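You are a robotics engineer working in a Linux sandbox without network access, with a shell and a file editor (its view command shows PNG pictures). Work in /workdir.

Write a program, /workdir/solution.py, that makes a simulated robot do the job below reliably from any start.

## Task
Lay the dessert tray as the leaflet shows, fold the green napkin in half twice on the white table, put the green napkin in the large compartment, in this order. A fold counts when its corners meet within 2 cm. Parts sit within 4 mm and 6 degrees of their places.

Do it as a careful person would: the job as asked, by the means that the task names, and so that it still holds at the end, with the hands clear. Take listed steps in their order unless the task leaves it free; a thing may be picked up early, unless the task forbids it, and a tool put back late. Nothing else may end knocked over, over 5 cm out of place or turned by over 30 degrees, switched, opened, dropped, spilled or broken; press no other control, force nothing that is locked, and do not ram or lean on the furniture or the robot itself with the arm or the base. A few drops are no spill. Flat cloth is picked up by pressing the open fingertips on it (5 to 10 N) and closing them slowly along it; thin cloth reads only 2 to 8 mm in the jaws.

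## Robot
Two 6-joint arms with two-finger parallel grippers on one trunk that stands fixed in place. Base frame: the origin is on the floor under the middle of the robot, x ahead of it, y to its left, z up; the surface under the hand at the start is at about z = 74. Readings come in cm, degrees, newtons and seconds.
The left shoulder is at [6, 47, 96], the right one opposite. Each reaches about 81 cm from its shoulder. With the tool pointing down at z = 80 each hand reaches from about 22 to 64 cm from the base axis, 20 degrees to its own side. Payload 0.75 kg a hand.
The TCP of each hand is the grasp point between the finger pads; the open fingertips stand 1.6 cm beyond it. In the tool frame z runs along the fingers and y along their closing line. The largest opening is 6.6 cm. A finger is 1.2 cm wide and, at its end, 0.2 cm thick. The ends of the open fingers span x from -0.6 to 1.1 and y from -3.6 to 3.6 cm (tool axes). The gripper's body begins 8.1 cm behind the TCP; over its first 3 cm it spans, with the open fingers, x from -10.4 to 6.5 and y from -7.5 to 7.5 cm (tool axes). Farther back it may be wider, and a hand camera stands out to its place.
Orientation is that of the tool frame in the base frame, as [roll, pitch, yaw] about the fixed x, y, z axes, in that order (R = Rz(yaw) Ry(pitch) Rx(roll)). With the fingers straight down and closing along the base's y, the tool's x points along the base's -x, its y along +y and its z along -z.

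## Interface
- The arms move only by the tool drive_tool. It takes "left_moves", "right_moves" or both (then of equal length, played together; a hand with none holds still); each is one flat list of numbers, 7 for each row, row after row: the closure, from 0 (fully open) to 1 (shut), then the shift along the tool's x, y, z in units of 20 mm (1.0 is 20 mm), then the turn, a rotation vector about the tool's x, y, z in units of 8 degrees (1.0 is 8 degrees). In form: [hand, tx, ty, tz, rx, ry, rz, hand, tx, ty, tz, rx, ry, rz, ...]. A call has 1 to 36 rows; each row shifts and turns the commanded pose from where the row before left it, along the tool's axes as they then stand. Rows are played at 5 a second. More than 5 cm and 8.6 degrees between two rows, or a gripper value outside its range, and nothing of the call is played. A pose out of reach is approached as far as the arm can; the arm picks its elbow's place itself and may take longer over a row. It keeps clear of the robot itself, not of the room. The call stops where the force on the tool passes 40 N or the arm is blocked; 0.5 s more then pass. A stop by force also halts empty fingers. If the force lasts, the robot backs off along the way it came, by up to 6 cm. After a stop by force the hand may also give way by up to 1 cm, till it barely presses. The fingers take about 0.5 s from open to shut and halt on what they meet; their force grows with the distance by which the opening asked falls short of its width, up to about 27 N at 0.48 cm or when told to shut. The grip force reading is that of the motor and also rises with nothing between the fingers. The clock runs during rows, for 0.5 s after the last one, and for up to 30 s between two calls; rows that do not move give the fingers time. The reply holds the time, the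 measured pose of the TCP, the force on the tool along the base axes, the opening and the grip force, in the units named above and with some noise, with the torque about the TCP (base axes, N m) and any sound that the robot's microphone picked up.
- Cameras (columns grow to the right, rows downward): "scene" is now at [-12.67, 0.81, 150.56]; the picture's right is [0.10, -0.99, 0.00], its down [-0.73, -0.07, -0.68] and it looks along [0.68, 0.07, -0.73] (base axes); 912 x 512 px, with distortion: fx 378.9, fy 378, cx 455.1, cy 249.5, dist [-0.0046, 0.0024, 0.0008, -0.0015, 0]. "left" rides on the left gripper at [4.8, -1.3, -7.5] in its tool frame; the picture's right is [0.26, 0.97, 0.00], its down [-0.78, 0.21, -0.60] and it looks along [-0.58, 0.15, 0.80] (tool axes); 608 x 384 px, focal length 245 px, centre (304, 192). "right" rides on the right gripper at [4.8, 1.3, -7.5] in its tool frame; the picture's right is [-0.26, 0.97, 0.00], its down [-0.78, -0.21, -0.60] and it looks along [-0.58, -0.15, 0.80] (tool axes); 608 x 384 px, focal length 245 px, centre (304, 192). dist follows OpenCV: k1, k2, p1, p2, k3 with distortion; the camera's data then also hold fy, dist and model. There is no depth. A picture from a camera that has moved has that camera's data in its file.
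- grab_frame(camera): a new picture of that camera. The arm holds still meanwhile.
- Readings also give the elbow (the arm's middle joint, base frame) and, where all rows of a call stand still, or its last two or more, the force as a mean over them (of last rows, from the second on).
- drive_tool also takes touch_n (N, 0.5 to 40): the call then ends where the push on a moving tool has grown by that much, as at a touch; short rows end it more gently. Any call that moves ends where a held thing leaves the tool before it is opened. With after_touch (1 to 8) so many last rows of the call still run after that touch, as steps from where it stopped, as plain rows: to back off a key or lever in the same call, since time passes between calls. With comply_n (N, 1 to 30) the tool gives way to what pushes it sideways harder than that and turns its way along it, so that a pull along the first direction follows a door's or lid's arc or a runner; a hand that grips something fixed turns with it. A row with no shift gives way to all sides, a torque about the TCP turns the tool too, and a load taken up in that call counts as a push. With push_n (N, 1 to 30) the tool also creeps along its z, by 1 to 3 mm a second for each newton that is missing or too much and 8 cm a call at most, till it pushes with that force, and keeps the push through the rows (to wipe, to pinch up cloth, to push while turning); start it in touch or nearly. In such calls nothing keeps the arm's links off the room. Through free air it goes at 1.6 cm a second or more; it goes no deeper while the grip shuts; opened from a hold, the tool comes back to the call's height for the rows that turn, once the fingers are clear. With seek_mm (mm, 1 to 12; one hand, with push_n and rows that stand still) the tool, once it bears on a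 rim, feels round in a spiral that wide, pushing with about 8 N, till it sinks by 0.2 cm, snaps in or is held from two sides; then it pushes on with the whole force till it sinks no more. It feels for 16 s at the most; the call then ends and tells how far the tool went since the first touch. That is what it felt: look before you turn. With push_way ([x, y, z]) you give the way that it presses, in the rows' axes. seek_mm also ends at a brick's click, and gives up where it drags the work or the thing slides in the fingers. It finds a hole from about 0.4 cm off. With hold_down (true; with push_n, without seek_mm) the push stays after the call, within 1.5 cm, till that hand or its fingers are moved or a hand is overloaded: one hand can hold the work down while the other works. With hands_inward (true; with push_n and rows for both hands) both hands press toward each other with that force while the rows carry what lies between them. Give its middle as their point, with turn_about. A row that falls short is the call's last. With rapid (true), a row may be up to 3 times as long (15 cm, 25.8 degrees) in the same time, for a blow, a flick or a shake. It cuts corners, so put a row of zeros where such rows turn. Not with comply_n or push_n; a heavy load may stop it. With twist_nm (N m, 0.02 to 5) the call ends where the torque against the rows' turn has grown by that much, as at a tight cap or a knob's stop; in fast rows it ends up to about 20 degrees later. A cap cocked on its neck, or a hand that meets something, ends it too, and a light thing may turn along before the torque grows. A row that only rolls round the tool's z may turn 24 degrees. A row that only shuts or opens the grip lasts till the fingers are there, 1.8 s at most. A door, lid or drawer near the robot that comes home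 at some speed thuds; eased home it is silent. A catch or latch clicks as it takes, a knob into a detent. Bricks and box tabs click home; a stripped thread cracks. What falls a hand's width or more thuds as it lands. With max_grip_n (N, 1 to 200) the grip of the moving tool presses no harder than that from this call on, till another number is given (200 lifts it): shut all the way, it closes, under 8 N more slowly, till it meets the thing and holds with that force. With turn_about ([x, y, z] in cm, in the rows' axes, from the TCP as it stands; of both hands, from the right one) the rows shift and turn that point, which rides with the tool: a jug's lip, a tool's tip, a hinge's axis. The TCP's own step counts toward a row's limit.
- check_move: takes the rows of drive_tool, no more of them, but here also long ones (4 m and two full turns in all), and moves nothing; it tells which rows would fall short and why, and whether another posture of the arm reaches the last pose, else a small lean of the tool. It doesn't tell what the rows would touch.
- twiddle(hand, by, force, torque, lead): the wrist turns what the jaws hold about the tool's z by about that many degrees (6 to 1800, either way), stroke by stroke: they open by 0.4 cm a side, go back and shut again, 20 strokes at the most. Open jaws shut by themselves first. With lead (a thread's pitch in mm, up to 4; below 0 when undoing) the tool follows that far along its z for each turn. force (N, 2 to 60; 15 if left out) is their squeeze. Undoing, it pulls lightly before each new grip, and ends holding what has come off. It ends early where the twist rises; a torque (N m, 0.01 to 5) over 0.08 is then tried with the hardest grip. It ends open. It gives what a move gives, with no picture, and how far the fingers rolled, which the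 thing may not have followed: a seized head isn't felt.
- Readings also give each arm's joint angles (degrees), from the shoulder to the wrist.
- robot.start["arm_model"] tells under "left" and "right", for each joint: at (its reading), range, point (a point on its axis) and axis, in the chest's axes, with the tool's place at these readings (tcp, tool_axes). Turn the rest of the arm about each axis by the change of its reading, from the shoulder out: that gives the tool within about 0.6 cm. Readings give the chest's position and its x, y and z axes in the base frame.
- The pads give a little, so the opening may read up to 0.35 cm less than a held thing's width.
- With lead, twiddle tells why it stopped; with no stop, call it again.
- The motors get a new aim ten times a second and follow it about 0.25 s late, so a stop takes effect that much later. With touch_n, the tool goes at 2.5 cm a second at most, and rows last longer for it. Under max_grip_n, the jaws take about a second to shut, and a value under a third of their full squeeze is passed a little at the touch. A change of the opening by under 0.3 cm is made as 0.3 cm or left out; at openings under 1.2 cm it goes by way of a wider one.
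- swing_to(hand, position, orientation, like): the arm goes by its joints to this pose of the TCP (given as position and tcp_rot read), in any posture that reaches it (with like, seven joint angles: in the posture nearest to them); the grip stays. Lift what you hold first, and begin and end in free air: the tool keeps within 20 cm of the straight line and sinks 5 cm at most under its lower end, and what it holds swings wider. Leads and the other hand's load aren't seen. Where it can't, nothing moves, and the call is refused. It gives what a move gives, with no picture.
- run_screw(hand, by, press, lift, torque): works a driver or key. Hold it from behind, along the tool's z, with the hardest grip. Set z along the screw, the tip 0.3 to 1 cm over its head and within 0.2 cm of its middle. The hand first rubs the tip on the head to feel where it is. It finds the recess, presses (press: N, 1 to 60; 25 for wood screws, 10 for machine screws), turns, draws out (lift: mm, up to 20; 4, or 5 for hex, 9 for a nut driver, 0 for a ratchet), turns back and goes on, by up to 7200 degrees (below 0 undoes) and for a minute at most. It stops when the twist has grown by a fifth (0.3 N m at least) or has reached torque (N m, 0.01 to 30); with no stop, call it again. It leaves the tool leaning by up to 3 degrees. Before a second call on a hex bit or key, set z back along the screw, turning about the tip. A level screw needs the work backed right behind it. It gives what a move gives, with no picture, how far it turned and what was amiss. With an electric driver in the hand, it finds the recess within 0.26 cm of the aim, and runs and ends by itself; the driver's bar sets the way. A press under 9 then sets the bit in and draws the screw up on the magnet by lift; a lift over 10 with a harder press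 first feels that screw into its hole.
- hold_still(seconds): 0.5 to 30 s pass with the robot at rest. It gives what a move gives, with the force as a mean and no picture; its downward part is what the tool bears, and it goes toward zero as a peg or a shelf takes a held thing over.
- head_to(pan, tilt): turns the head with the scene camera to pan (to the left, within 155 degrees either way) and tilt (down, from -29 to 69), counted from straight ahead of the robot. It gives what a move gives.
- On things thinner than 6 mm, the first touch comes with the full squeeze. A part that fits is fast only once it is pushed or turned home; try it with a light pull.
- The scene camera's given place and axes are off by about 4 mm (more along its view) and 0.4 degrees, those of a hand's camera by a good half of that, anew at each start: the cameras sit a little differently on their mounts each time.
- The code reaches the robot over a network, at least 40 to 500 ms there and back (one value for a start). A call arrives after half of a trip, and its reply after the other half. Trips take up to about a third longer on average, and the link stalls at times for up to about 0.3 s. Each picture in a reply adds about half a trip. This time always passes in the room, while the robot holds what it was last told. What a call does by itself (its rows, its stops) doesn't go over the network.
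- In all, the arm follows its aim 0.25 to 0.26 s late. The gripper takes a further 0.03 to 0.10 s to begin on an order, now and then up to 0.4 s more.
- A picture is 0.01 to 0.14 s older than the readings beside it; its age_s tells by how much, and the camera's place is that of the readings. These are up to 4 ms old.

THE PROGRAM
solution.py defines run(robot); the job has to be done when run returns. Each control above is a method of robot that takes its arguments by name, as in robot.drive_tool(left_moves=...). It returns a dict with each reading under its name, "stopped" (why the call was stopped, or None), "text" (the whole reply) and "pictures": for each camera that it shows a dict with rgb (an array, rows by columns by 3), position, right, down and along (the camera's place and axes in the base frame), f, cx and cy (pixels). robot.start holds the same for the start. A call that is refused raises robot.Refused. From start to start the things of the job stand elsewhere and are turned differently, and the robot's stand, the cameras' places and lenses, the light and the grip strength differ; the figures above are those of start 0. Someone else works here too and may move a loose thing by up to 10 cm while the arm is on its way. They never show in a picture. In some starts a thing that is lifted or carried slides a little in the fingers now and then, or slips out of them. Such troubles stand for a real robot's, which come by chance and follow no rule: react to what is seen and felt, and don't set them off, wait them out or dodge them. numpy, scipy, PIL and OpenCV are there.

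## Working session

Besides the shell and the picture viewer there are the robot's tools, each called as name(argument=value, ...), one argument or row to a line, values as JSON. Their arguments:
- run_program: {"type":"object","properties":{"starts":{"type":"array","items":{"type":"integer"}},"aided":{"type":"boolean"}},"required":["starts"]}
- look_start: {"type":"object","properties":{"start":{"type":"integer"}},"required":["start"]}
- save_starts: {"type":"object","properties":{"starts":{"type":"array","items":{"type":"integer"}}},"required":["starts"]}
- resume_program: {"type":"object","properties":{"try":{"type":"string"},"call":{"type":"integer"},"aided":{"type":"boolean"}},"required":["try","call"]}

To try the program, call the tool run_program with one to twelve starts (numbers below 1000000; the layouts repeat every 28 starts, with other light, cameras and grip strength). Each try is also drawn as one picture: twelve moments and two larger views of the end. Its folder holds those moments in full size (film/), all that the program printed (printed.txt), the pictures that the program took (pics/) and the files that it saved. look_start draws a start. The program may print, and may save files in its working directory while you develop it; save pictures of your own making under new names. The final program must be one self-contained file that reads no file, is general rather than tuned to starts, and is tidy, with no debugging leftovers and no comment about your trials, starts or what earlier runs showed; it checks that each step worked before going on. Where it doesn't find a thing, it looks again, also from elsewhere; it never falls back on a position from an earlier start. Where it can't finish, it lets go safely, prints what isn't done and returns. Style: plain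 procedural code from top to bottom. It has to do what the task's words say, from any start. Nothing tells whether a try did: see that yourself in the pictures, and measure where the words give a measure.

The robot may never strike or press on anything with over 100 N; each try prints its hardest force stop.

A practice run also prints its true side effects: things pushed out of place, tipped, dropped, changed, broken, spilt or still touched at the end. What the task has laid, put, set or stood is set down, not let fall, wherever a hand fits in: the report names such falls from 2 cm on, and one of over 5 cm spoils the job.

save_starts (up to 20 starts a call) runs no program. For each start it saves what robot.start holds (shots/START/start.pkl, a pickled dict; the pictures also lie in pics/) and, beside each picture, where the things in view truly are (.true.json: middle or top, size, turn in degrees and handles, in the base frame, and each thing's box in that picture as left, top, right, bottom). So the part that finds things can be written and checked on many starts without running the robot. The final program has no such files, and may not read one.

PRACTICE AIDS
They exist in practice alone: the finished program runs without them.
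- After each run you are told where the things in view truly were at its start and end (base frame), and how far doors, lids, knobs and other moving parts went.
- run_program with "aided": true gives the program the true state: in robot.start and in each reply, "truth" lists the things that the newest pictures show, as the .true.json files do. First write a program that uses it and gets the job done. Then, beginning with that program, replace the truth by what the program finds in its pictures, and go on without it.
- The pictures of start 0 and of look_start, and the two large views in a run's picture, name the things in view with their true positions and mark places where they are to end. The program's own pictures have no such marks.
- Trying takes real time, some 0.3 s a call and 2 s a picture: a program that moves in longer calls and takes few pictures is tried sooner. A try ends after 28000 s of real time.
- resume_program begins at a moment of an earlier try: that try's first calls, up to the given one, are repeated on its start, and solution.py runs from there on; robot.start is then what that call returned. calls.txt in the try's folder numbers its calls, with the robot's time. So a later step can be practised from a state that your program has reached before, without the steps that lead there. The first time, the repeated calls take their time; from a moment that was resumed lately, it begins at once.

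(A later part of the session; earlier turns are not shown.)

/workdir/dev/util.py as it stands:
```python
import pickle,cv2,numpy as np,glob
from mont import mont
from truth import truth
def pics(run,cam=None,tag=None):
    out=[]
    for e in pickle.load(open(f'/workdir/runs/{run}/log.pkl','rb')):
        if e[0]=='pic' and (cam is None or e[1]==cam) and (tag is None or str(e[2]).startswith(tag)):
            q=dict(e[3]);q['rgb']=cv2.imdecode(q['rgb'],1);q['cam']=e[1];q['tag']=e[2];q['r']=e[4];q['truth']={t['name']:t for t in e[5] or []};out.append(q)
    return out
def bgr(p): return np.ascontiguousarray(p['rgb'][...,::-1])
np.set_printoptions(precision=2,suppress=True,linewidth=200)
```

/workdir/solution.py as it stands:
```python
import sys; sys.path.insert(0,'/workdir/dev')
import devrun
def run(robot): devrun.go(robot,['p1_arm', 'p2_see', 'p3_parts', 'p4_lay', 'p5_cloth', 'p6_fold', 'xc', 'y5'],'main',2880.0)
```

```bash
cd /workdir/dev; cat p6_fold.py; cat y5.py; cat use.py
```

```text
# ---------------------------------------------------------------- folding the napkin

SPAN = 30.0                                     # between the hands that hold the first fold
BORDER = 0.6                                    # a pale stripe runs along two of the napkin's edges
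OVERLAP = {"left": 0.65, "right": -0.95}        # of the upper half: the second fold skews the halves the other way
LAG = np.array([-0.2, 0.75])                    # of the outermost corner, which has the longest way round the second fold
# How the first fold is laid down: share of the way still to go, height, roll of the hands.
LAYING = [(1, 17, 8), (0.96, 15, 12), (0.8, 13.9, 20), (0.59, 13.1, 28), (0.43, 11.8, 36), (0.26, 9, 40), (0.09, 5, 40),
          (0, 1.5, 40)]
# How the left end is swung over: slant of the hinge, angle round it, distance from the middle, roll of the hand.
SWING = [(45, 45, 15, 25), (42, 90, 15, 0), (32, 120, 15, 0), (22, 135, 15, 0), (12, 147, 15, 0), (4, 160, 15, 15),
         (0, 172, 15.2, 30), (-0.5, 180, 15.3, 35)]


def ridge_poses(hand, stops):
    """The poses with which a hand takes its end of a ridge through stops (middle, way, length, roll), or None."""
    poses, former, inward = [], None, -90 * SIDE[hand]
    for middle, along, span, wish in stops:
        options = []
        for lean, roll in itertools.product(range(-16, 49, 8), range(-50, 51, 10) if poses else [0]):
            F = rot_z(along - 90) @ rot_y(-roll)
            R = F @ tool_axes(inward, lean)
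            p = middle + SIDE[hand] * span / 2 * F[:, 1] - R @ TIPS + 0.47 * abs(np.sin(np.radians(lean))) * UP
            spare, body = ease(hand, p, R), p + HAND_BODY @ R.T
            if spare > 0 and (body[:, 2] > on_map(S["relief"], body) + 0.5).all():
                cost = (lean / 40) ** 2 + ((roll - wish) / 25) ** 2 + 4 * np.exp(-spare / 8)
                options.append((cost + (((lean - former) / 20) ** 2 if poses else 0), lean, (p, R)))
        if not options:
            return None
        _, former, pose = min(options, key=lambda option: option[0])
        poses.append(pose)
    return poses


def stripe_offset(pic, place, along, reach):
    """How far beyond that place, seen from the robot, a stripe runs across; NaN if there is no cloth."""
    line = (stripe(pic, green_map(pic), place, along, reach) - place) @ rot_z(along - 90)[:2, :2]
    offsets = line[abs(line[:, 1]) < 1.0, 0]
    return np.median(offsets) if len(offsets) else np.nan


def pale_side(pics, cloth, way):
    """1 if the napkin's edge that faces this way has the pale border, -1 if the opposite one has, 0 if neither shows."""
    votes, ring, steps = [0.0], outline(cloth), np.arange(-1.5, 2.5, 0.05)
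    for side in (1, -1):
        out = side * rot_z(way)[:2, 0]
        edge = ring[(abs(unit(np.roll(ring, 4, 0) - np.roll(ring, -4, 0)) @ out) < 0.35) & ((ring - ring.mean(0)) @ out > 0)]
        rays = edge[:, None] + steps[:, None] * out
        for pic in pics:
            pixels = project(pic, np.dstack([rays, np.full(rays.shape[:2], TABLE + 0.2)]))
            red, green = sample(pic["rgb"][..., 0], pixels), sample(pic["green"], pixels) > 0.2
            clear = ~sample(pic["fingers"], pixels, 1).any(1) & green[:, :5].all(1) & ~green[:, -20:].any(1)
            ends = len(steps) - green[clear, ::-1].argmax(1)
            if len(ends) > 5:                   # an edge that is tucked under shows no border either
                shade = np.median([ray[end + 8] / ray[end + 15] for ray, end in zip(red[clear], ends)])
                note("shade", way, side, pic["camera"], len(ends), shade)
                votes.append(side * np.clip(0.86 - shade, -0.03 - 0.01 * side, 0.1))
    return np.sign(sum(votes))


def sweep_jaws(hand, opening, shift, count):
    """Work the jaws while the hand shifts by half as much, so that one finger stays in place."""
    step, closure = shift / count @ tcp(hand)[1] / 2, 1 - opening / OPENING
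    rows = [np.r_[c, step, 0, 0, 0] for c in np.linspace(S["closure"][hand], closure, count + 1)[1:]]
    S["closure"][hand] = closure
    drive({hand: rows + [[closure, 0, 0, 0, 0, 0, 0]] * 3})


def even_out(hand, along, overlap):
    """Gather more cloth into the pinch till the stripes on both sides of the fingers are equally far from them."""
    out, (p, R) = rot_z(along - 90)[:, 0], tcp(hand)
    p = at(p, TABLE - (R @ TIPS)[2] + 0.47 * abs(R[2, 0]))
    for allowed in (0.7, 0.8, 0.9, 1.0, 1.1):
        move({hand: [(p + 0.95 * UP, R)]}, rest=1)
        L.tag='pinched'
        pic, tips = look(hand), fingertips(hand)
        L.tag=''
        both = [stripe_offset(pic, (tips + 5 * side * out)[:2], along, 2.5) for side in (1, -1)]
        excess = sum(both) - overlap
        note("EVEN", hand, np.array(both) + [5, -5], "excess", excess, "w", width(hand))
        if not holds_cloth(hand) or not allowed < abs(excess) < 5:
            break
        shift = np.sign(excess) * (abs(excess) + 0.2) / 2 * out
        sweep_jaws(hand, 2 * norm(shift), shift, 2)
        move({hand: [(p + shift - 0.55 * UP, R)]}, step=0.5, rest=1)
        sweep_jaws(hand, 0, -shift, 4)
    return holds_cloth(hand) and abs(excess) <= allowed


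def fold_once(cloth, line):
    """Lift the napkin by its middle stripe till the halves hang together, and lay them down on their side.

    Both hands keep hold of the fold, which ends nearest to the robot. Tells whether that went well.
    """
    spots = {hand: line[abs(norm(line - line[end]) - 1.5).argmin()] for hand, end in (("left", -1), ("right", 0))}
    middle, chord = (spots["left"] + spots["right"]) / 2, spots["left"] - spots["right"]
    along, end = heading(chord), np.array([max(36.5, S["edge"] + 5), max(12, S["lane"] + SPAN / 2)])
    stops = [(at(middle, TABLE), along, norm(chord), 0),
             (at(0.8 * middle + 0.2 * (end + [19, 0]), TABLE + 13), 0.8 * along + 18, SPAN, 0)]
    stops += [(at(end + [share * min(23, S["far"] - end[0]), 0], TABLE + z), 90, SPAN, roll) for share, z, roll in LAYING]
    poses = {hand: ridge_poses(hand, stops) for hand in SIDE}
    note("FOLD", middle, norm(chord), along, S["far"], S["lane"], [bool(p) for p in poses.values()])
    pics = all(poses.values()) and hover({hand: poses[hand][0] for hand in SIDE}, cloth)
    offsets = {hand: stripe_offset(pics[hand], spots[hand], along, 2.5) if pics else np.nan for hand in SIDE}
    if np.isnan(sum(offsets.values())):
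        return False
    S["border"] = BORDER * np.array([pale_side(pics.values(), cloth, way) for way in (along - 90, along)])
    overlap = {hand: OVERLAP[hand] - S["border"][0] for hand in SIDE}
    note("BORDER", S["border"], true_border())
    press_on({hand: (poses[hand][0][0] + (offsets[hand] - overlap[hand] / 2) * rot_z(along - 90)[:, 0], poses[hand][0][1])
              for hand in SIDE}, PRESS + 0.15, exact=True)
    set_jaws(SIDE, 0, 6)
    if not all([even_out(hand, along, overlap[hand]) for hand in SIDE]):
        return False
    lift(SIDE, 1.5)
    for leg, rest in ((slice(1, 3), 5), (slice(3, None), 1)):
        if holds_cloth(*SIDE):
            move({hand: poses[hand][leg] for hand in SIDE}, step=1.5, rest=rest)
    snapshot('strip', 'left', 'right', 'scene')
    return holds_cloth(*SIDE) and strip_is_even()


def strip_is_even():
    """Tells whether the open edges of the folded napkin lie straight, a quarter's length beyond the top stripe."""
    pic, cloth = find_napkin()
    middle = (fingertips("left") + fingertips("right"))[:2] / 2
    line = stripe(pic, cloth, middle + [6, 0], 90, 3.0) - middle
    line = line[abs(line[:, 1]) < 11]
    if len(line) < 100:
        return False
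    ys = np.linspace(-14.5, 14.5, 15)
    ends = np.array([CELL * np.flatnonzero(on_map(cloth, middle + [0, y] + np.outer(np.arange(90), [CELL, 0]))).max(initial=0)
                     for y in ys])
    beyond = ends - np.polyval(np.polyfit(line[:, 1], line[:, 0], 1), ys)
    note("STRIP", ends[[0, 7, -1]], beyond.round(1))
    return 6.8 < beyond.min() and beyond.max() < 10.2 and abs(ends[0] - ends[-1]) < 2.0


def swing_pose(middle, slant, angle, distance, roll):
    hinge = rot_z(slant) @ rot_x(angle) @ rot_z(-slant)
    tips = at(middle, TABLE) + distance * hinge @ rot_z(80)[:, 0]
    tips[2] = max(tips[2], TABLE + 1.2)
    for lag in range(0, 90, 5):                 # the wrist cannot roll quite as far as the cloth turns
        R = rot_y(-roll) @ tool_axes(heading(-hinge[:, 1]) + lag, 10 * (slant < 44), bearing("left", tips))
        if -120 < inverse("left", tips - R @ TIPS, R)[5] < 163:
            break
    return tips - R @ TIPS, R


def slip_off(hand, away):
    """Open the hand a little and draw it back off the fold."""
    set_jaws([hand], 2.0, 2)
    p, R = tcp(hand)
    move({hand: [(p - 5 * R[:, 2] - unit(at(R[:, 2], 0)), R), (p - 6 * R[:, 2] + away, R)]}, step=2.0)


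def top_corner(pic, cloth, near, border):
    """Where the open corner of the uppermost layer lies, going by its two stripes; near is a guess."""
    corner = np.full(2, np.nan)
    for axis, sign in ((0, 1), (1, -1)):
        line = stripe(pic, cloth, near + SIZE / 4 * np.array([-1, 1]), 90 * (1 - axis), 3.0) - near
        along, aside = line[:, 1 - axis], line[:, axis]
        used = abs(sign * along - 6.5) < 5
        if used.sum() > 30:
            corner[axis] = np.polyval(np.polyfit(along[used], aside[used], 1), 2 * sign) + sign * SIZE / 4 + border[axis] / 2
    return near + corner


def fold_again():
    """Let go of the folded napkin's right end, and swing its left end over till the corners lie on each other."""
    middle = (fingertips("left") + fingertips("right"))[:2] / 2 - [2.2, 0]
    slip_off("right", [0, -22, 12])
    goal = top_corner(*find_napkin(), middle + [SIZE / 2, -SIZE / 2], S["border"]) + LAG
    note("GOAL", goal - LAG, true_corners())
    shift, first = np.array([-0.5, S["border"][1]]), 0
    for _ in range(4):
        move({"left": [swing_pose(middle + shift * min(k / 4, 1), *SWING[k])
                       for k in [*range(len(SWING) - 2, first, -1)] * bool(first) + [*range(first, len(SWING))]]}, step=1.5)
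        miss, first = goal - top_corner(*find_napkin(), goal, -S["border"]), 3
        note("SWUNG", shift, "miss", miss, "seen", goal - miss, true_corners())
        if not 0.7 < norm(miss) < 4:
            break
        shift = np.clip(shift + miss - [0, 0.6 * miss[0]], -2.5, 2.5)
    slip_off("left", [0, 0, 8])
    snapshot('square', 'left', 'scene')


def is_folded(cloth):
    """Tells whether the napkin has the outline of a quarter of itself."""
    _, sides, _, fullness = square_of(cloth)
    note("SQUARE", *square_of(cloth))
    return 14 < sides.min() and sides.max() < 19.8 and fullness > 0.8


# ---------------------------------------------------------------- putting the napkin on the tray

LOWER_TIP = TIPS + [0, 3.47, 0]                 # of the open hand that lies on its side
BITE = 3.0                                      # how far that fingertip slides under the napkin
RAISED = 7.0                                    # height of the fingers that takes the front corners over the rim
TRAILING = 11.0                                 # drawn by its edge, the napkin pivots this far behind the fingers


def side_pose(place, toward, slope, point=TIPS):
    """The cost and the pose of the right hand on its side, its fingers pointing about that way at about that slope."""
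    options = []
    for steeper, lag, tilt in itertools.product(range(0, 50, 5), range(-45, 31, 5), (0, 10, 20)):
        R = rot_y(-tilt) @ rot_z(toward + lag) @ rot_y(slope + steeper - 90) @ tool_axes(90)
        p = place - R @ point
        body, spare = p + HAND_BODY @ R.T, min(ease("right", p, R), 100 - inverse("right", p, R)[5])
        blocked = spare < 0 or (body[:, 2] < on_map(S["relief"], body) + 1).any()
        cost = (steeper / 15) ** 2 + (lag / 15) ** 2 + (tilt / 8) ** 2 + 4 * np.exp(-spare / 8)
        options.append((cost + 1000 * blocked, (p, R)))
    return min(options, key=lambda option: option[0])


def green_share(pic, places):
    """The share of these places on the table, as far as the picture shows them, that the napkin covers."""
    pixels = project(pic, places + 0.3 * UP)
    shown = sample(pic["fingers"], pixels, 1) == 0
    return np.sum((sample(pic["green"], pixels) > 0.1) & shown, -1) / np.maximum(shown.sum(-1), 1)


def scoop(cloth, attempt):
    """Slide one finger under the folded napkin's near edge and lift it; tells whether all the layers are held."""
    middle, sides, yaw, _ = square_of(cloth)
    inward, aside = rot_z(yaw).T[:2]
    edge = at(middle, TABLE) - sides[0] / 2 * inward + (0, 1.5, -1.5)[attempt % 3] * aside
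    cost, (p, R) = side_pose(edge, yaw + 8, np.interp(edge[0], (31, 37), (46, 34)) + S["steeper"], LOWER_TIP)
    note("SCOOP", cost, edge, R[:, 2])
    if cost > 6:
        shift = np.clip([max(35, S["edge"] + 4), S["lane"] + 9, TABLE] - edge, -6, 6)
        nudge(cloth, at(middle, TABLE) + 3 * unit(shift), shift)
        return False
    S["closure"]["right"] = 0.0
    travel({"right": side_pose(edge + 10 * UP, yaw + 8, 70)[1]})
    if move({"right": [(p - 1.2 * inward + 2.5 * UP, R)]}, step=2.0, rest=1):
        S["steeper"] += 4
        return False
    depths = np.arange(-2.5, 4, 0.1)
    grid = edge + depths[:, None, None] * inward + np.linspace(-3, 1, 9)[:, None] * aside
    L.tag='gathered'
    covered = green_share(look("right"), grid) > 0.5
    L.tag=''
    note("edge at", depths[covered.argmax()], covered.mean())
    if covered[:5].any() or covered[-15:].mean() < 0.7:
        return False
    p = p + (depths[covered.argmax()] - 0.2) * inward
    move({"right": [(p - 1.2 * inward + 0.8 * UP, R), (p - 1.2 * inward - 0.3 * UP, R)]}, step=0.6, rest=1)
    note("low", S["reply"]["right_force"], tcp("right")[0] - p)
    move({"right": [(p - 0.6 * inward - 0.35 * UP, R), (p + BITE * inward - 0.3 * UP, R)]}, step=0.4)
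    set_jaws(["right"], 0, 5)
    move({"right": [(at(fingertips("right") + inward, TABLE + 7) - R @ TIPS, R)]}, step=1.2, rest=1)
    L.tag='gathered'
    left_lying = green_share(look("right"), grid[covered.argmax() + 5:][:25]).mean()
    L.tag=''
    note("GATHER w", width("right"), "left lying", left_lying)
    if holds_cloth("right") and left_lying < 0.3:
        return True
    move({"right": [(at(p + BITE * inward + R @ LOWER_TIP, TABLE + 1.4) - R @ TIPS, R)]}, step=1.2)
    slip_off("right", [0, 0, 8])
    return False


def tow(yaw):
    """Draw the napkin round and into the large compartment, with its front lifted over the rim."""
    pivot = fingertips("right")[:2] + (TRAILING - 2.5) * rot_z(yaw)[:2, 0]
    entry = rot_z(270 + np.clip(wrap(S["tray"][2], 90), -8, 10))[:2, 0]
    start, end = pivot - [0, 2.3], from_tray(COMPARTMENT)[:2] - 8.5 * entry
    bend, length = end - 0.4 * norm(end - start) * entry, norm(end - start)
    first = heading(bend - start) % 360
    stops = [(pivot + t * (start - pivot), 180 + yaw + t * (first - 180 - yaw), 2.0) for t in np.linspace(0, 1, 8)]
    for t in np.linspace(0, 1, int(length / 2))[1:]:
        a, b = start + t * (bend - start), bend + t * (end - bend)
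        stops.append((a + t * (b - a), heading(b - a), np.interp((1 - t) * length, (0, 2, 8, 19, 24), (2.4, 3.5, RAISED, RAISED, 2))))
    plans = [side_pose(at(place + (TRAILING - 0.55 * (z - 2)) * rot_z(ahead)[:2, 0], TABLE + z), ahead + 183,
                       min(62 + 10 * k, 85)) for k, (place, ahead, z) in enumerate(stops)]
    note("TOW", pivot, end, first, np.array([plan[0] for plan in plans]).round(1))
    for leg in (plans[:8], plans[8:-10], plans[-10:-7], plans[-7:-4], plans[-4:]):
        if holds_cloth("right"):
            move({"right": [pose for _, pose in leg]}, step=1.2, rest=1)
        snapshot('towed', 'right', 'scene')
    sweep_jaws("right", 3.6, at(1.8 * entry, 0.3), 3)
    p, R = tcp("right")
    move({"right": [(p + at(1.5 * entry, 1.5), R), (p + at(1.5 * entry, 7), R)]}, step=1.0)


def nudge(cloth, place, shift):
    """Press on the folded napkin and slide it as a whole."""
    plans = [(*hand_pose(hand, place + 0.3 * UP, heading(shift) + turn, True, OPENING), hand)
             for hand in SIDE for turn in TURNS[::6]]
    cost, (p, R), hand = min(plans, key=lambda plan: plan[0])
    note("NUDGE", cost, hand, place, shift)
    if cost < 1000 and hover({hand: (p, R)}, cloth):
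        move({hand: [(p + UP, R), (p - 0.2 * UP, R), (p - 0.2 * UP + shift, R), (p + 3 * UP + shift, R)]}, step=0.6)


def stow():
    """Bring the folded napkin into the large compartment; tells whether it lies there, still folded."""
    S["steeper"] = 0
    for attempt in range(9):
        take_stock([])
        _, cloth = find_napkin()
        if not on_tray(at(MAP_XY[cloth].mean(0), 0)):
            if not is_folded(cloth):
                return False
            slide_tray(S["berth"], 3.0)
            find_room()
            if scoop(cloth, attempt):
                tow(square_of(cloth)[2])
            continue
        _, cloth = find_napkin(TABLE + TRAY_FLOOR + 0.4)
        snapshot('stowed')
        points = in_tray(np.c_[MAP_XY[cloth], np.zeros(cloth.sum())])[:, :2] - COMPARTMENT[:2]
        note("INSIDE", points.min(0), points.max(0))
        if not is_folded(cloth) or abs(points).max() < 10.6:
            return is_folded(cloth)
        off = rot_z(S["tray"][2]) @ at((points.min(0) + points.max(0)) / 2, 0)
        nudge(cloth, from_tray(COMPARTMENT) + off - 3 * unit(off), -off)
    return False


def do_napkin():
    find_room()
    for _ in range(8):
        if fold_once(*spread_out()):
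            fold_again()
            if stow():
                return
        else:
            let_go(*SIDE)
    raise Unfinished("the napkin does not lie neatly folded in the large compartment")


# ---------------------------------------------------------------- the job

def put_right(within):
    """Lay again whichever of the parts that no deep ring holds has left its place."""
    names = [CHERRY, LID, MACARON, SPOON]
    for k, name in enumerate(names):
        if not still_sits(name, within):
            lay(name, names[k:])


def do_job():
    survey()
    home, names = S["tray"], list(PARTS)
    slide_tray(tray_for_laying())
    for k, name in enumerate(names):
        lay(name, names[k:])
    take_stock([])
    snapshot('laid')
    S["berth"] = tray_for_napkin(home)
    unturned = tray_pose(from_tray(COMPARTMENT, S["berth"]), home[2])
    slide_tray(unturned)
    slide_tray(S["berth"], 3.0)
    if norm(S["tray"] - home) > 2:
        put_right(0.3)
    set_jaws(SIDE, OPENING, max_grip_n=200)
    snapshot('laid')
    do_napkin()
    slide_tray(unturned, 8.0, 22)
    slide_tray(home, 3.5, 22)
    snapshot('laid')
    put_right(0.4)
    park(*SIDE)
    snapshot('laid')
    snapshot('stowed')


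def give_up():
    """Set down whatever the hands hold, and take them clear."""
    for hand in SIDE:
        if S["closure"][hand] == 1:
            p, R = tcp(hand)
            move({hand: [(at(p, TABLE + TIP + 0.5), R)]}, step=0.4, touch_n=8)
            set_jaws([hand], min(width(hand) + 1.5, OPENING))
            lift([hand], 8)
    park(*SIDE)


def run(robot):
    begin(robot)
    try:
        do_job()
    except (Unfinished, robot.Refused) as trouble:
        print("Not done:", trouble)
        give_up()
def main(robot):
    global RAISED
    print(time.strftime('%H:%M:%S'))
    if START>=28: return
    RAISED=(5.0,7.0,3.8)[[0,7,10,11,13,17,27,5,12,23,4,19].index(START)%3];note('RAISED',RAISED)
    quick_start(robot);S['parts']={};take_stock([]);home=S['tray']
    S['parts']={n:standing(from_tray(PARTS[n]['place'])) for n in (GLASS,JUG)}
    S["berth"] = tray_for_napkin(home)
    unturned = tray_pose(from_tray(COMPARTMENT, S["berth"]), home[2])
    slide_tray(unturned);slide_tray(S["berth"], 3.0)
    set_jaws(SIDE, OPENING, max_grip_n=200)
    do_napkin();note('DONE')
"""use.py x4 [main]: write the dev stub and check for undefined names"""
import sys,glob,dis,builtins,types,os,devrun
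parts=[os.path.basename(f)[:-3] for f in sorted(glob.glob('/workdir/dev/p[0-9]*.py'))]+['xc']+sys.argv[1].split(',')
g=devrun.load(*parts)
def walk(c):
    for i in dis.get_instructions(c):
        if i.opname in('LOAD_GLOBAL','LOAD_NAME') and i.argval not in g and not hasattr(builtins,i.argval) and i.argval!='L': print('UNDEFINED',i.argval,c.co_name)
    for k in c.co_consts:
        if isinstance(k,types.CodeType): walk(k)
for v in g.values():
    if isinstance(v,types.FunctionType) and v.__globals__ is g: walk(v.__code__)
open('/workdir/solution.py','w').write(f"import sys; sys.path.insert(0,'/workdir/dev')\nimport devrun\ndef run(robot): devrun.go(robot,{parts},'{sys.argv[2] if len(sys.argv)>2 else 'main'}',{60*float(os.environ.get('MIN',8))})\n");print('ok',parts)
```

```bash
cd /workdir/dev; cat p1_arm.py | grep -A2 '^def ' | grep -v '^--' | cut -c1-150 | grep -E '^def|"""'; cat xc.py; cat devrun.py; cat st.py; grep -n -A16 'def hang_and_lay' bak/1700/p5_cloth.py; ls /workdir; ls /workdir/*/ | tail -15; nproc
```

```text
def rot_x(a):
def rot_y(a):
def rot_z(a):
def rot_vec(v):
def turn_of(R):
def norm(v):
def unit(v):
def cross(a, b):
def wrap(a, period=360):
def heading(v):
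def at(place, z):
def shoulder(hand):
def bearing(hand, place):
def tool_axes(yaw, lean=0.0, toward=None):
    """Fingers down and camera facing yaw; then the fingers swing by lean, by default toward yaw."""
def forward(hand, q, error=NO_ERROR):
    """The tool's pose at these joint angles, on an arm that is built with these errors."""
def inverse(hand, p, R):
    """Joint angles for a pose; beyond the reach, those of the stretched arm."""
def ease(hand, p, R):
    """Degrees left to the nearest joint limit or stretched posture; below 0 the pose is unusable."""
def read_joints(hand):
def tcp(hand):
    """The true pose of the tool: the readings, corrected by the errors that the calibration found."""
def joints_for(hand, p, R):
    """What the joints read when the tool truly has this pose."""
def width(hand):
def drive(rows, **options):
    """Play rows for one or both hands; returns why the robot stopped, or None."""
def command_for(q, lead):
    """The command under which the soft joints rest at q, each having last moved in the sense of lead."""
def follow(paths, rest=0, spread=1, **options):
    """Take each hand through its list of poses, with at least spread rows from one to the next."""
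def move(goals, step=3.0, rest=0, **options):
    """Take each hand along straight lines through its waypoints, in step with the other hand."""
def settle(hand, goal, axis=None, point=(0, 0, 0), within=0.06, press=0.65):
    """Creep a point of the tool forward along the axis onto the goal, or till it bears on something.
def way(hand, p, R, count=4):
    """Waypoints to a pose, along which the wrist rolls the way round that its joint allows."""
def set_jaws(hands, opening, steps=1, **options):
def park(*hands):
    """Lift the hands and take them to their own sides, out of the scene camera's view of the work."""
import pickle,glob,os,time
START=int(os.getcwd().split('start')[-1].split('_')[0]) if 'start' in os.getcwd() else 0
def restore(robot):
    f=f"/workdir/dev/ck/{START}_{robot.start['t']:.1f}.pkl"
    if os.path.exists(f): st=pickle.load(open(f,'rb'))
    else:
        fs=glob.glob(f"/workdir/dev/ck/{START}_*.pkl");f=min(fs,key=lambda f:abs(float(f.split('_')[-1][:-4])-robot.start['t']));print('nearest',f,robot.start['t']);st=pickle.load(open(f,'rb'))
    S.update(st);S.update(robot=robot,reply=robot.start)
def ck(tag):
    if "/tmp/" in os.getcwd(): return
    r=S['robot'].hold_still(seconds=0.5);S['reply']=r
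    pickle.dump({a:b for a,b in S.items() if a not in('robot','reply')},open(f"/workdir/dev/ck/{START}_{r['t']:.1f}.pkl",'wb'));note('CHECKPOINT',tag,r['t'])
def snapshot(tag,*cams):
    L.tag=tag
    for c in cams or ['scene']: S['robot'].grab_frame(camera=c)
    L.tag=''
    if NAPKIN not in L.truth: return
    t=L.truth[NAPKIN];C=np.array(t['own_corners']);D=norm(C[:,None]-C)
    if tag=='laid': result()
    elif tag=='strip':
        o=C[:,1].argsort();note('##',tag,'t',S['reply']['t'],'open',t['lies_open'],'R',(C[o[1]]-C[o[0]]).round(1),'L',(C[o[3]]-C[o[2]]).round(1),o)
    else: note('##',tag,'t',S['reply']['t'],'open',t['lies_open'],'gap',D.max(),'K',C.mean(0).round(1),(C-C.mean(0)).round(1).tolist(),'real',round(time.time()-L.t0))
    return C
def result():
    T=L.truth;t=T[TRAY];o=[]
    for n in PARTS:
        m=PARTS[n]['on'] if PARTS[n]['on']!=TRAY else n;e=(np.array(T[n]['centre'])-t['centre'])[:2]@rot_z(t['yaw'])[:2,:2]-PARTS[m]['place'][:2]
        o+=[n[-3:],'%.0f,%.0f'%tuple(e*10),*(['y%d'%wrap(T[n]['yaw']-t['yaw'])] if n in(JUG,SPOON) else []),*(['TILT',T[n]['tilt']] if T[n]['tilt'] else [])]
    note('## parts t',S['reply']['t'],*o)
def from_log(robot,run):
    log=pickle.load(open(f'/workdir/runs/{run}/log.pkl','rb'));t=robot.start['t']
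    e=min((e for e in log if e[0]=='pic'),key=lambda e:abs(e[4]['t']-t));print('from log',e[3]['n'],e[4]['t'],t)
    S.update(pickle.loads(e[3]['S']));S.update(robot=robot,reply=robot.start if 'left_position' in robot.start else e[4]);S.setdefault('twist',{})
def quick_start(robot):
    begin(robot);S.update(pickle.load(open(f'/workdir/dev/cal/{START}.pkl','rb')))
    overview();T=L.truth;S['tray']=np.r_[T[TRAY]['centre'][:2],T[TRAY]['yaw']]
    for k,n in list(enumerate([GLASS,JUG,LID,CHERRY,MACARON,SPOON]))*2:
        if k==0 and S['reply']['t']>8: overview()
        t=T[n];part=PARTS[n]
        if t["centre"][1]<(-20 if k<2 else -14) or t["centre"][1]>60 or on_tray(np.array(t["centre"])): continue
        pose=standing(at(t['centre'],TABLE),t['yaw']);o=[]
        for hand in SIDE:
            for lean in(0,20,40,55,-20,-40):
                for turn in ((0,180) if n==SPOON else range(0,360,20)):
                    p,R=grasp_pose(n,pose,lean,turn);e=ease(hand,p,R);o.append((abs(lean)/20+4*np.exp(-e/10)+1000*(e<0),hand,p,R))
        c,hand,p,R=min(o,key=lambda c:c[0])
        park(*[h for h in SIDE if h!=hand])
        g=from_tray([(-7,0.5,-7,7.4,7.4,0)[k],(-8.5,-8.5,-15,-15,-8.5,-15)[k],0.8]) if hand=='right' else np.array([62-5*k,82,74.3])
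        g=g+(p[2]-TABLE)*UP;Q=rot_z(bearing(hand,g)-bearing(hand,p))@R
        S['closure'][hand]=0.0
        move({hand:[(at(tcp(hand)[0],max(88,tcp(hand)[0][2])),tcp(hand)[1])]+[within_reach(hand,at(q,max(88,q[2])),Z) for q,Z in way(hand,p-7*R[:,2],R)]+[(p,R)]},step=4.5)
        grip(hand,20)
        move({hand:[within_reach(hand,at(p,88),R),within_reach(hand,at(g,88),Q),within_reach(hand,g,Q)]},step=4.5)
        set_jaws([hand],OPENING)
        if hand=='left': t['centre'][1]=80
    set_jaws(list(SIDE),OPENING,max_grip_n=200)
    note('cleared',S['reply']['t'],time.time()-L.t0)
def true_corners():
    return np.array(L.truth[NAPKIN]['own_corners'])[:,:2].round(1).tolist() if NAPKIN in L.truth else ''
def true_border():
    if NAPKIN not in L.truth: return ''
    C=np.array(L.truth[NAPKIN]['own_corners'])[:,:2];return np.sign(C[0]-C.mean(0))
"""dev-only wrapper: logs every call"""
import pickle,time,cv2,sys,traceback,numpy as np
np.set_printoptions(precision=2,suppress=True,linewidth=220)
class Logged:
    def __init__(s,robot):
        s.robot=robot;s.start=robot.start;s.Refused=robot.Refused;s.log=[];s.last=robot.start;s.t0=time.time();s.truth={};s.n=0;s.S={};s.tag=''
        s.truth.update({t['name']:t for t in robot.start.get('truth') or []})
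    def __getattr__(s,name):
        def call(**k):
            if time.time()-s.t0>s.limit: raise TimeoutError('dev time limit')
            r=getattr(s.robot,name)(**k);s.n+=1
            s.truth.update({t['name']:t for t in r.get('truth') or []})
            who='>'.join(f.name for f in traceback.extract_stack()[-5:-1])
            if name=='grab_frame':
                q=dict(r['pictures'][k['camera']]);q['rgb']=cv2.imencode('.png',q['rgb'])[1];q['n']=s.n;q['who']=who
                q['S']=pickle.dumps({a:b for a,b in s.S.items() if a not in('robot','reply')})
                s.log.append(('pic',k['camera'],s.tag,q,{a:b for a,b in s.last.items() if a!='pictures'},list(s.truth.values())))
            else:
                if 'left_position' in r: s.last=r
                s.log.append((name,k,who,{a:b for a,b in r.items() if a!='pictures'},s.n))
                if r.get('stopped') and 'touch_n' not in k: print('  STOP',s.n,who,r['stopped'][:150])
                if 'out of reach' in r.get('text',''): print('  SHORT',s.n,who,[l for l in r['text'].split('\n') if 'out of reach' in l][0].replace('out of reach, approached as far as the arm can','')[:150])
            return r
        return call
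    def save(s):
        pickle.dump(s.log,open('log.pkl','wb'));print('real',round(time.time()-s.t0))
def load(*parts):
    g={}
    g['note']=lambda *a:print(getattr(g.get('L'),'n',''),*[round(float(x),2) if isinstance(x,(float,np.floating)) else x for x in a])
    for p in parts: exec(compile(open(f'/workdir/dev/{p}.py').read(),p+'.py','exec'),g)
    return g
def go(robot,parts,main,limit=600):
    g=load(*parts);L=Logged(robot);L.S=g['S'];L.limit=limit;g['L']=L
    out=sys.stdout;sys.stdout=open('out.txt','w',buffering=1)
    try: g[main](L)
    except Exception: traceback.print_exc(file=sys.stdout);print(traceback.format_exc()[-120:],file=out)
    finally: L.save();sys.stdout=out
"""st.py run,run.. [cols] [a b]: top views of the napkin states"""
import cv2,numpy as np,sys,pickle,devrun
from util import *
g=devrun.load('p1_arm','p2_see','p3_parts','p4_lay','p5_cloth');S=g['S']
n=int(sys.argv[2]) if len(sys.argv)>2 else 10;a,b=map(int,sys.argv[3:5]) if len(sys.argv)>4 else (0,1e9);o=[]
for run in sys.argv[1].split(','):
    for p in pics(run,'scene','state'):
        if not a<=p['n']<=b or 'spread_out' not in p['who'] and 'strip_is' not in p['who']: continue
        S.update(pickle.loads(p['S']));S['reply']=p['r'];pic=g['prepare']('scene',p)
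        im=np.dstack([g['from_above'](pic,np.float32(c),74.2) for c in np.moveaxis(bgr(p),2,0)]).astype(np.uint8)[10:250,235:505][::-1,::-1]
        w=1700//n;o.append(cv2.putText(cv2.resize(im,(w,w*240//270),interpolation=cv2.INTER_AREA),f"{run.split('t')[-1]}:{p['n']}",(3,12),0,.45,(0,0,255),1))
o+=[o[0]*0]*(-len(o)%n)
mont(o,n,'a.png')
231:def hang_and_lay(span, outward=True, release=True):
232-    """Lift the napkin with both hands, hold it taut and lay it down, away from the robot or toward it.
233-
234-    Laid outward, the edge that hung free comes nearest. Laid inward, the pinched-up edge falls open as well.
235-    """
236-    lifted = {hand: (at(fingertips(hand), TABLE + 16), heading(-tcp(hand)[1][:, 0])) for hand in SIDE}
237-    if outward:
238-        first, last = S["edge"] + 1, min(S["edge"] + 31, S["far"] - 2)
239-    else:
240-        first, last = min(S["edge"] + 38, S["far"] + 2), S["edge"] + 5.5
241-    ok = guide([lifted], 3.0, 0) and guide([abreast(first + (last - first) / 15, 33, span)], 3.0, 3)
242-    path = [(0, 29), (0.05, 26.3), (0.23, 25), (0.43, 22), (0.65, 16), (0.87, 8), (1, 1.5)]
243-    ok = ok and guide([abreast(first + share * (last - first), z, span) for share, z in path], 2.5)
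244-    if ok and release:
245-        set_jaws(SIDE, PINCH, 2)
246-        guide([abreast(last + (2 if outward else -1), 6, span)], 1.5, 0)
247-    return ok
dev
pics
runs
shots
solution.py
start0
23
24
25
26
27
3
4
5
6
7
8
9

/workdir/start0/:
pics
2
```

View /workdir/start0/pics/000_scene.png

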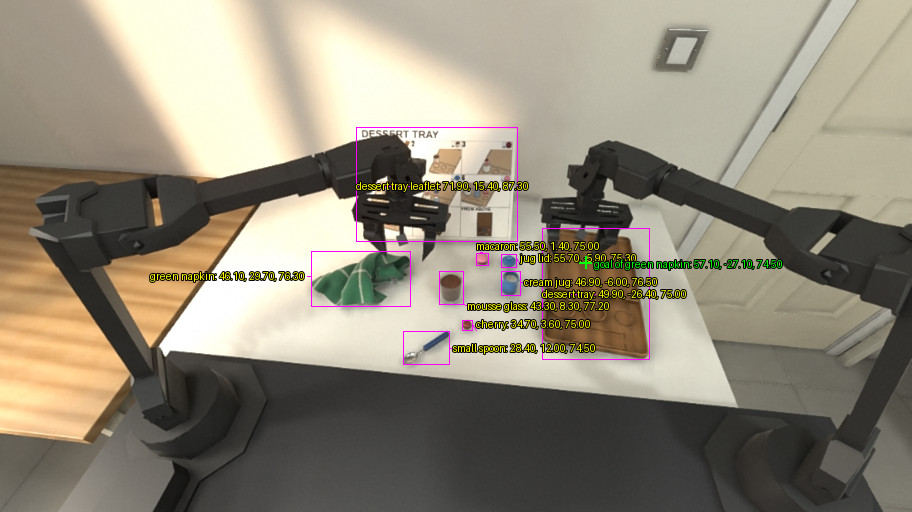

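```bash
cd /workdir/dev; python st.py 059_start0,059_start7,059_start12,059_start13 8
```

```text
(no output)
```

View /workdir/dev/a.png

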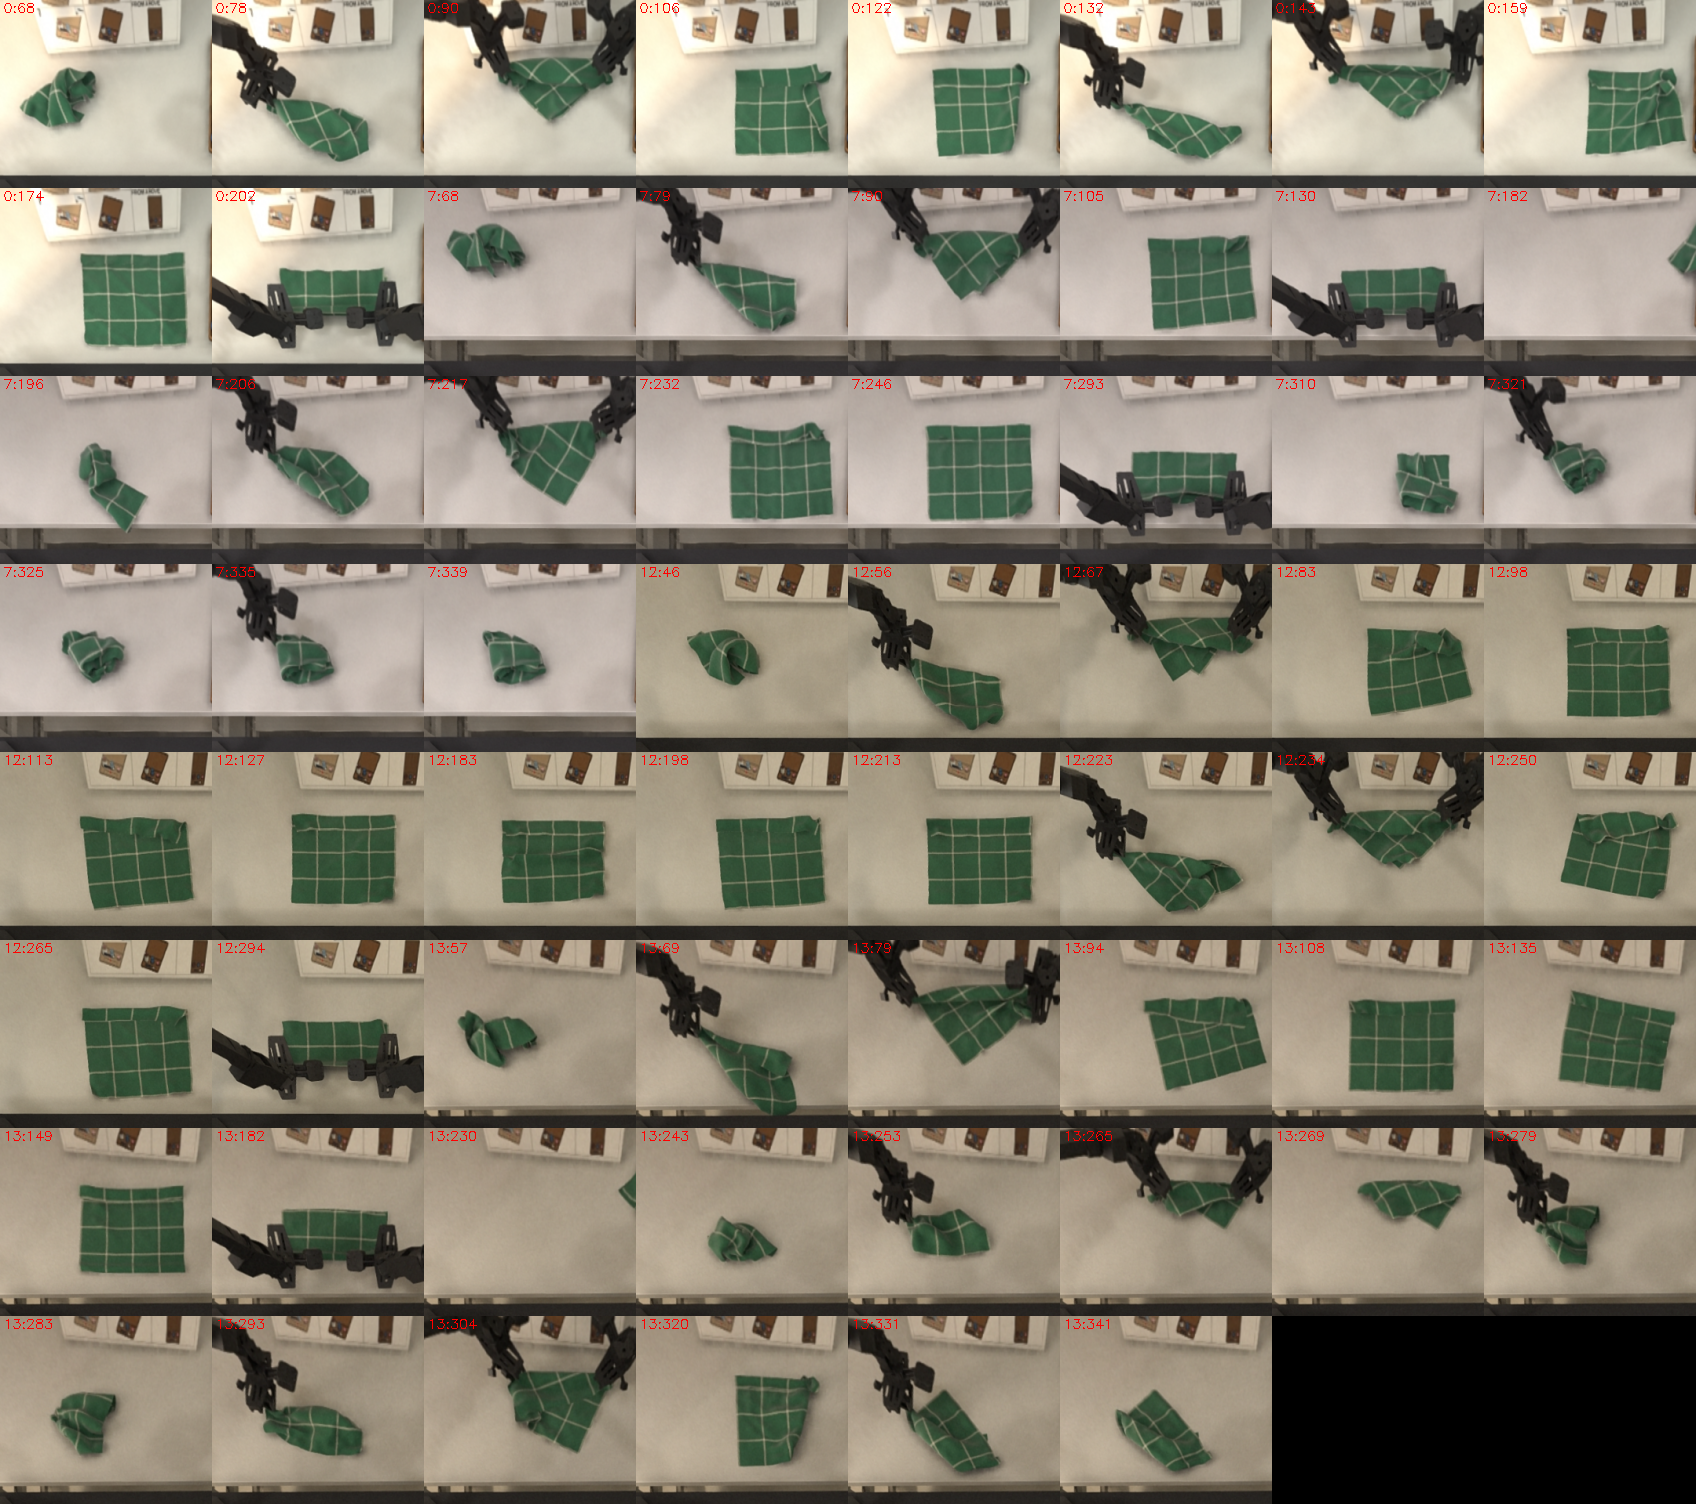

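```bash
cd /workdir/runs; for d in 04[6-9]* 05[0-9]*; do grep -H -E '## (strip|square)|SWUNG' $d/out.txt 2>/dev/null | sed -e 's/\/out.txt//' -e 's/ real.*//' -e 's/seen.*//' | cut -c1-190; done | tail -60; cat /workdir/dev/off.py /workdir/dev/mv.py
```

```text
047_start0:50 ## strip t 363.5 open 0.49 R [10.4  3.8  0. ] L [0.4 3.5 0.2] [0 1 3 2]
047_start0:59 ## square t 386.0 open 0.31 gap 10.88 K [47.5 -4.  74.2] [[-6.4, -2.0, -0.1], [4.0, 1.2, -0.1], [1.3, -2.3, -0.1], [1.0, 3.0, 0.2]]
051_start0:37 ## strip t 357.6 open 0.49 R [0.9 0.1 0. ] L [0.  0.5 0.2] [0 1 3 2]
051_start0:46 ## square t 380.1 open 0.27 gap 2.79 K [50.  -4.2 74.3] [[-0.6, -0.7, -0.2], [0.0, -0.8, -0.2], [-0.1, -0.3, -0.1], [0.7, 1.8, 0.4]]
052_start0:36 ## strip t 370.5 open 0.49 R [0.6 0.2 0.1] L [0.1 0.1 0.4] [0 1 3 2]
052_start0:44 SWUNG [-0.5 -0.6] miss [0.13 0.46] 
052_start0:48 ## square t 399.2 open 0.27 gap 1.21 K [50.2 -4.5 74.4] [[-0.4, -0.1, -0.3], [0.0, -0.2, -0.2], [0.2, -0.2, -0.2], [0.0, 0.6, 0.6]]
058_start10:585 ## strip t 952.5 open 0.5 R [-0.4  0.3  0. ] L [ 0.4  0.1 -0.1] [1 0 2 3]
058_start10:593 SWUNG [-0.5 -0.6] miss [-0.02  0.57] 
058_start10:595 SWUNG [-0.52 -0.01] miss [0.23 0.14] 
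058_start10:599 ## square t 984.3 open 0.26 gap 1.28 K [51.2 -4.4 74.4] [[0.1, 0.0, -0.3], [0.4, -0.2, -0.3], [-0.4, -0.2, -0.1], [-0.0, 0.5, 0.7]]
059_start0:201 ## strip t 570.6 open 0.47 R [ 2.6  1.  -0.4] L [1.1 1.8 1.1] [0 3 1 2]
059_start0:209 SWUNG [-0.5 -0.6] miss [-0.73 -0.04] 
059_start0:211 SWUNG [-1.23 -0.2 ] miss [0.93 0.25] 
059_start0:213 SWUNG [-0.3 -0.5] miss [0.35 0.08] 
059_start0:217 ## square t 614.6 open 0.26 gap 3.78 K [49.4 -5.  74.6] [[-1.0, -0.5, -0.4], [-0.6, 1.8, 1.1], [0.0, -1.7, -0.2], [1.4, 0.3, -0.5]]
059_start11:206 ## strip t 459.1 open 0.53 R [ 5.5  1.9 -0.5] L [ 0.1  2.7 -0.5] [0 1 3 2]
059_start12:293 ## strip t 660.7 open 0.5 R [0.3 1.7 0.4] L [0.1 1.1 0.3] [0 3 1 2]
059_start12:301 SWUNG [-0.5 -0.6] miss [-0.51  0.92] 
059_start12:303 SWUNG [-1.01  0.62] miss [-0.    0.38] 
059_start12:307 ## square t 693.3 open 0.25 gap 2.61 K [50.4 -4.6 74.6] [[0.1, -0.5, -0.6], [0.0, 1.2, 1.2], [-0.5, -0.8, -0.4], [0.2, 0.2, -0.4]]
059_start13:181 ## strip t 374.6 open 0.49 R [-0.7  0.8 -0.2] L [0.1 0.3 0.1] [2 1 3 0]
059_start13:189 SWUNG [-0.5  0.6] miss [-1.42  0.21] 
059_start13:191 SWUNG [-1.92  1.67] miss [-0.11  0.68] 
059_start13:195 ## square t 403.6 open 0.26 gap 1.14 K [49.7 -4.9 74.4] [[-0.5, -0.4, 0.1], [-0.3, 0.3, -0.0], [0.6, -0.3, 0.1], [0.2, 0.5, -0.0]]
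059_start17:251 ## strip t 683.0 open 0.47 R [-2.2  2.2 -1.9] L [-0.4  0.3  0. ] [2 1 3 0]
059_start17:259 SWUNG [-0.5  0.6] miss [-1.49  0.27] 
059_start17:261 SWUNG [-1.99  1.76] miss [ nan 1.01] 
059_start17:265 ## square t 720.6 open 0.27 gap 3.5 K [48.9 -3.8 75.7] [[0.2, -0.9, 0.6], [-1.0, 1.6, -1.1], [0.9, -0.8, 0.6], [-0.2, 0.1, -0.0]]
059_start23:356 ## strip t 721.3 open 0.49 R [ 4.1  2.1 -0.1] L [-0.1  3.1 -0.1] [2 3 1 0]
059_start23:364 SWUNG [-0.5 -0.6] miss [-2.7  -0.14] 
059_start23:366 SWUNG [-2.5   0.88] miss [ nan 0.01] 
059_start23:370 ## square t 752.1 open 0.27 gap 5.81 K [47.7 -4.8 74.2] [[0.8, -1.2, -0.1], [1.1, 2.3, 0.0], [-3.3, -1.5, 0.0], [1.3, 0.5, -0.1]]
059_start27:136 ## strip t 315.2 open 0.52 R [ 0.1  2.  -0.1] L [-3.1  2.2 -0.5] [0 1 3 2]
059_start7:129 ## strip t 327.1 open 0.49 R [1.3 0.3 0. ] L [0.  0.3 0.1] [0 1 3 2]
059_start7:137 SWUNG [-0.5 -0.6] miss [-0.82  1.61] 
059_start7:139 SWUNG [-1.32  1.51] miss [0.52 1.78] 
059_start7:141 SWUNG [-0.81  2.5 ] miss [0.08 2.11] 
059_start7:143 SWUNG [-0.72  2.5 ] miss [1.53 1.1 ] 
059_start7:147 ## square t 372.4 open 0.27 gap 3.08 K [48.7 -5.  74.2] [[0.5, 0.6, -0.1], [1.2, 0.4, 0.0], [-1.3, -1.4, -0.1], [-0.3, 0.3, 0.1]]
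059_start7:292 ## strip t 674.7 open 0.54 R [-2.6  6.2  0.7] L [-14.    3.7   0.2] [2 1 3 0]
059_start7:299 SWUNG [-0.5  0.6] miss [-1.42 -1.24] 
059_start7:301 SWUNG [-1.92  0.21] miss [-0.21 -0.26] 
059_start7:305 ## square t 709.3 open 0.29 gap 13.36 K [48.2 -3.3 74.2] [[-8.0, -5.1, -0.1], [1.5, 4.3, -0.1], [3.9, -2.0, -0.1], [2.6, 2.7, 0.3]]
"""offline helpers"""
import devrun,types,os
from util import *
G=devrun.load(*[p for p in ['p1_arm','p2_see','p3_parts','p4_lay','p5_cloth','p6_fold'] if os.path.exists(f'/workdir/dev/{p}.py')]);globals().update({k:v for k,v in G.items() if not k.startswith('__')})
def start(s):
    d=pickle.load(open(f'/workdir/shots/{s}/start.pkl','rb'));begin(types.SimpleNamespace(start=d));return d
def prep(p,restore=False):
    if restore: S.update(pickle.loads(p['S']))
    S['reply']=p['r'];return prepare(p['cam'],p)
G['L']=types.SimpleNamespace(tag='',n='')
"""mv.py batch start:call,call ... (env N cols): chosen pictures of several runs"""
import cv2,numpy as np,sys,os
from util import *
n=int(os.environ.get('N',4));w=min(1700//n,608);o=[]
for a in sys.argv[2:]:
    s,c=a.split(':');P={p['n']:p for p in pics(f'{sys.argv[1]}_start{s}')}
    for k in map(int,c.split(',')):
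        p=P[min(P,key=lambda j:abs(j-k))]
        o.append(cv2.putText(cv2.resize(bgr(p)[190:370,290:575] if p['cam']=='scene' else bgr(p),(w,w*12//19),interpolation=cv2.INTER_CUBIC),f"{s}:{p['n']} {p['cam'][0]}",(3,14),0,.5,(0,255,255),2))
o+=[o[0]*0]*(-len(o)%n);mont(o,n,'a.png')
```

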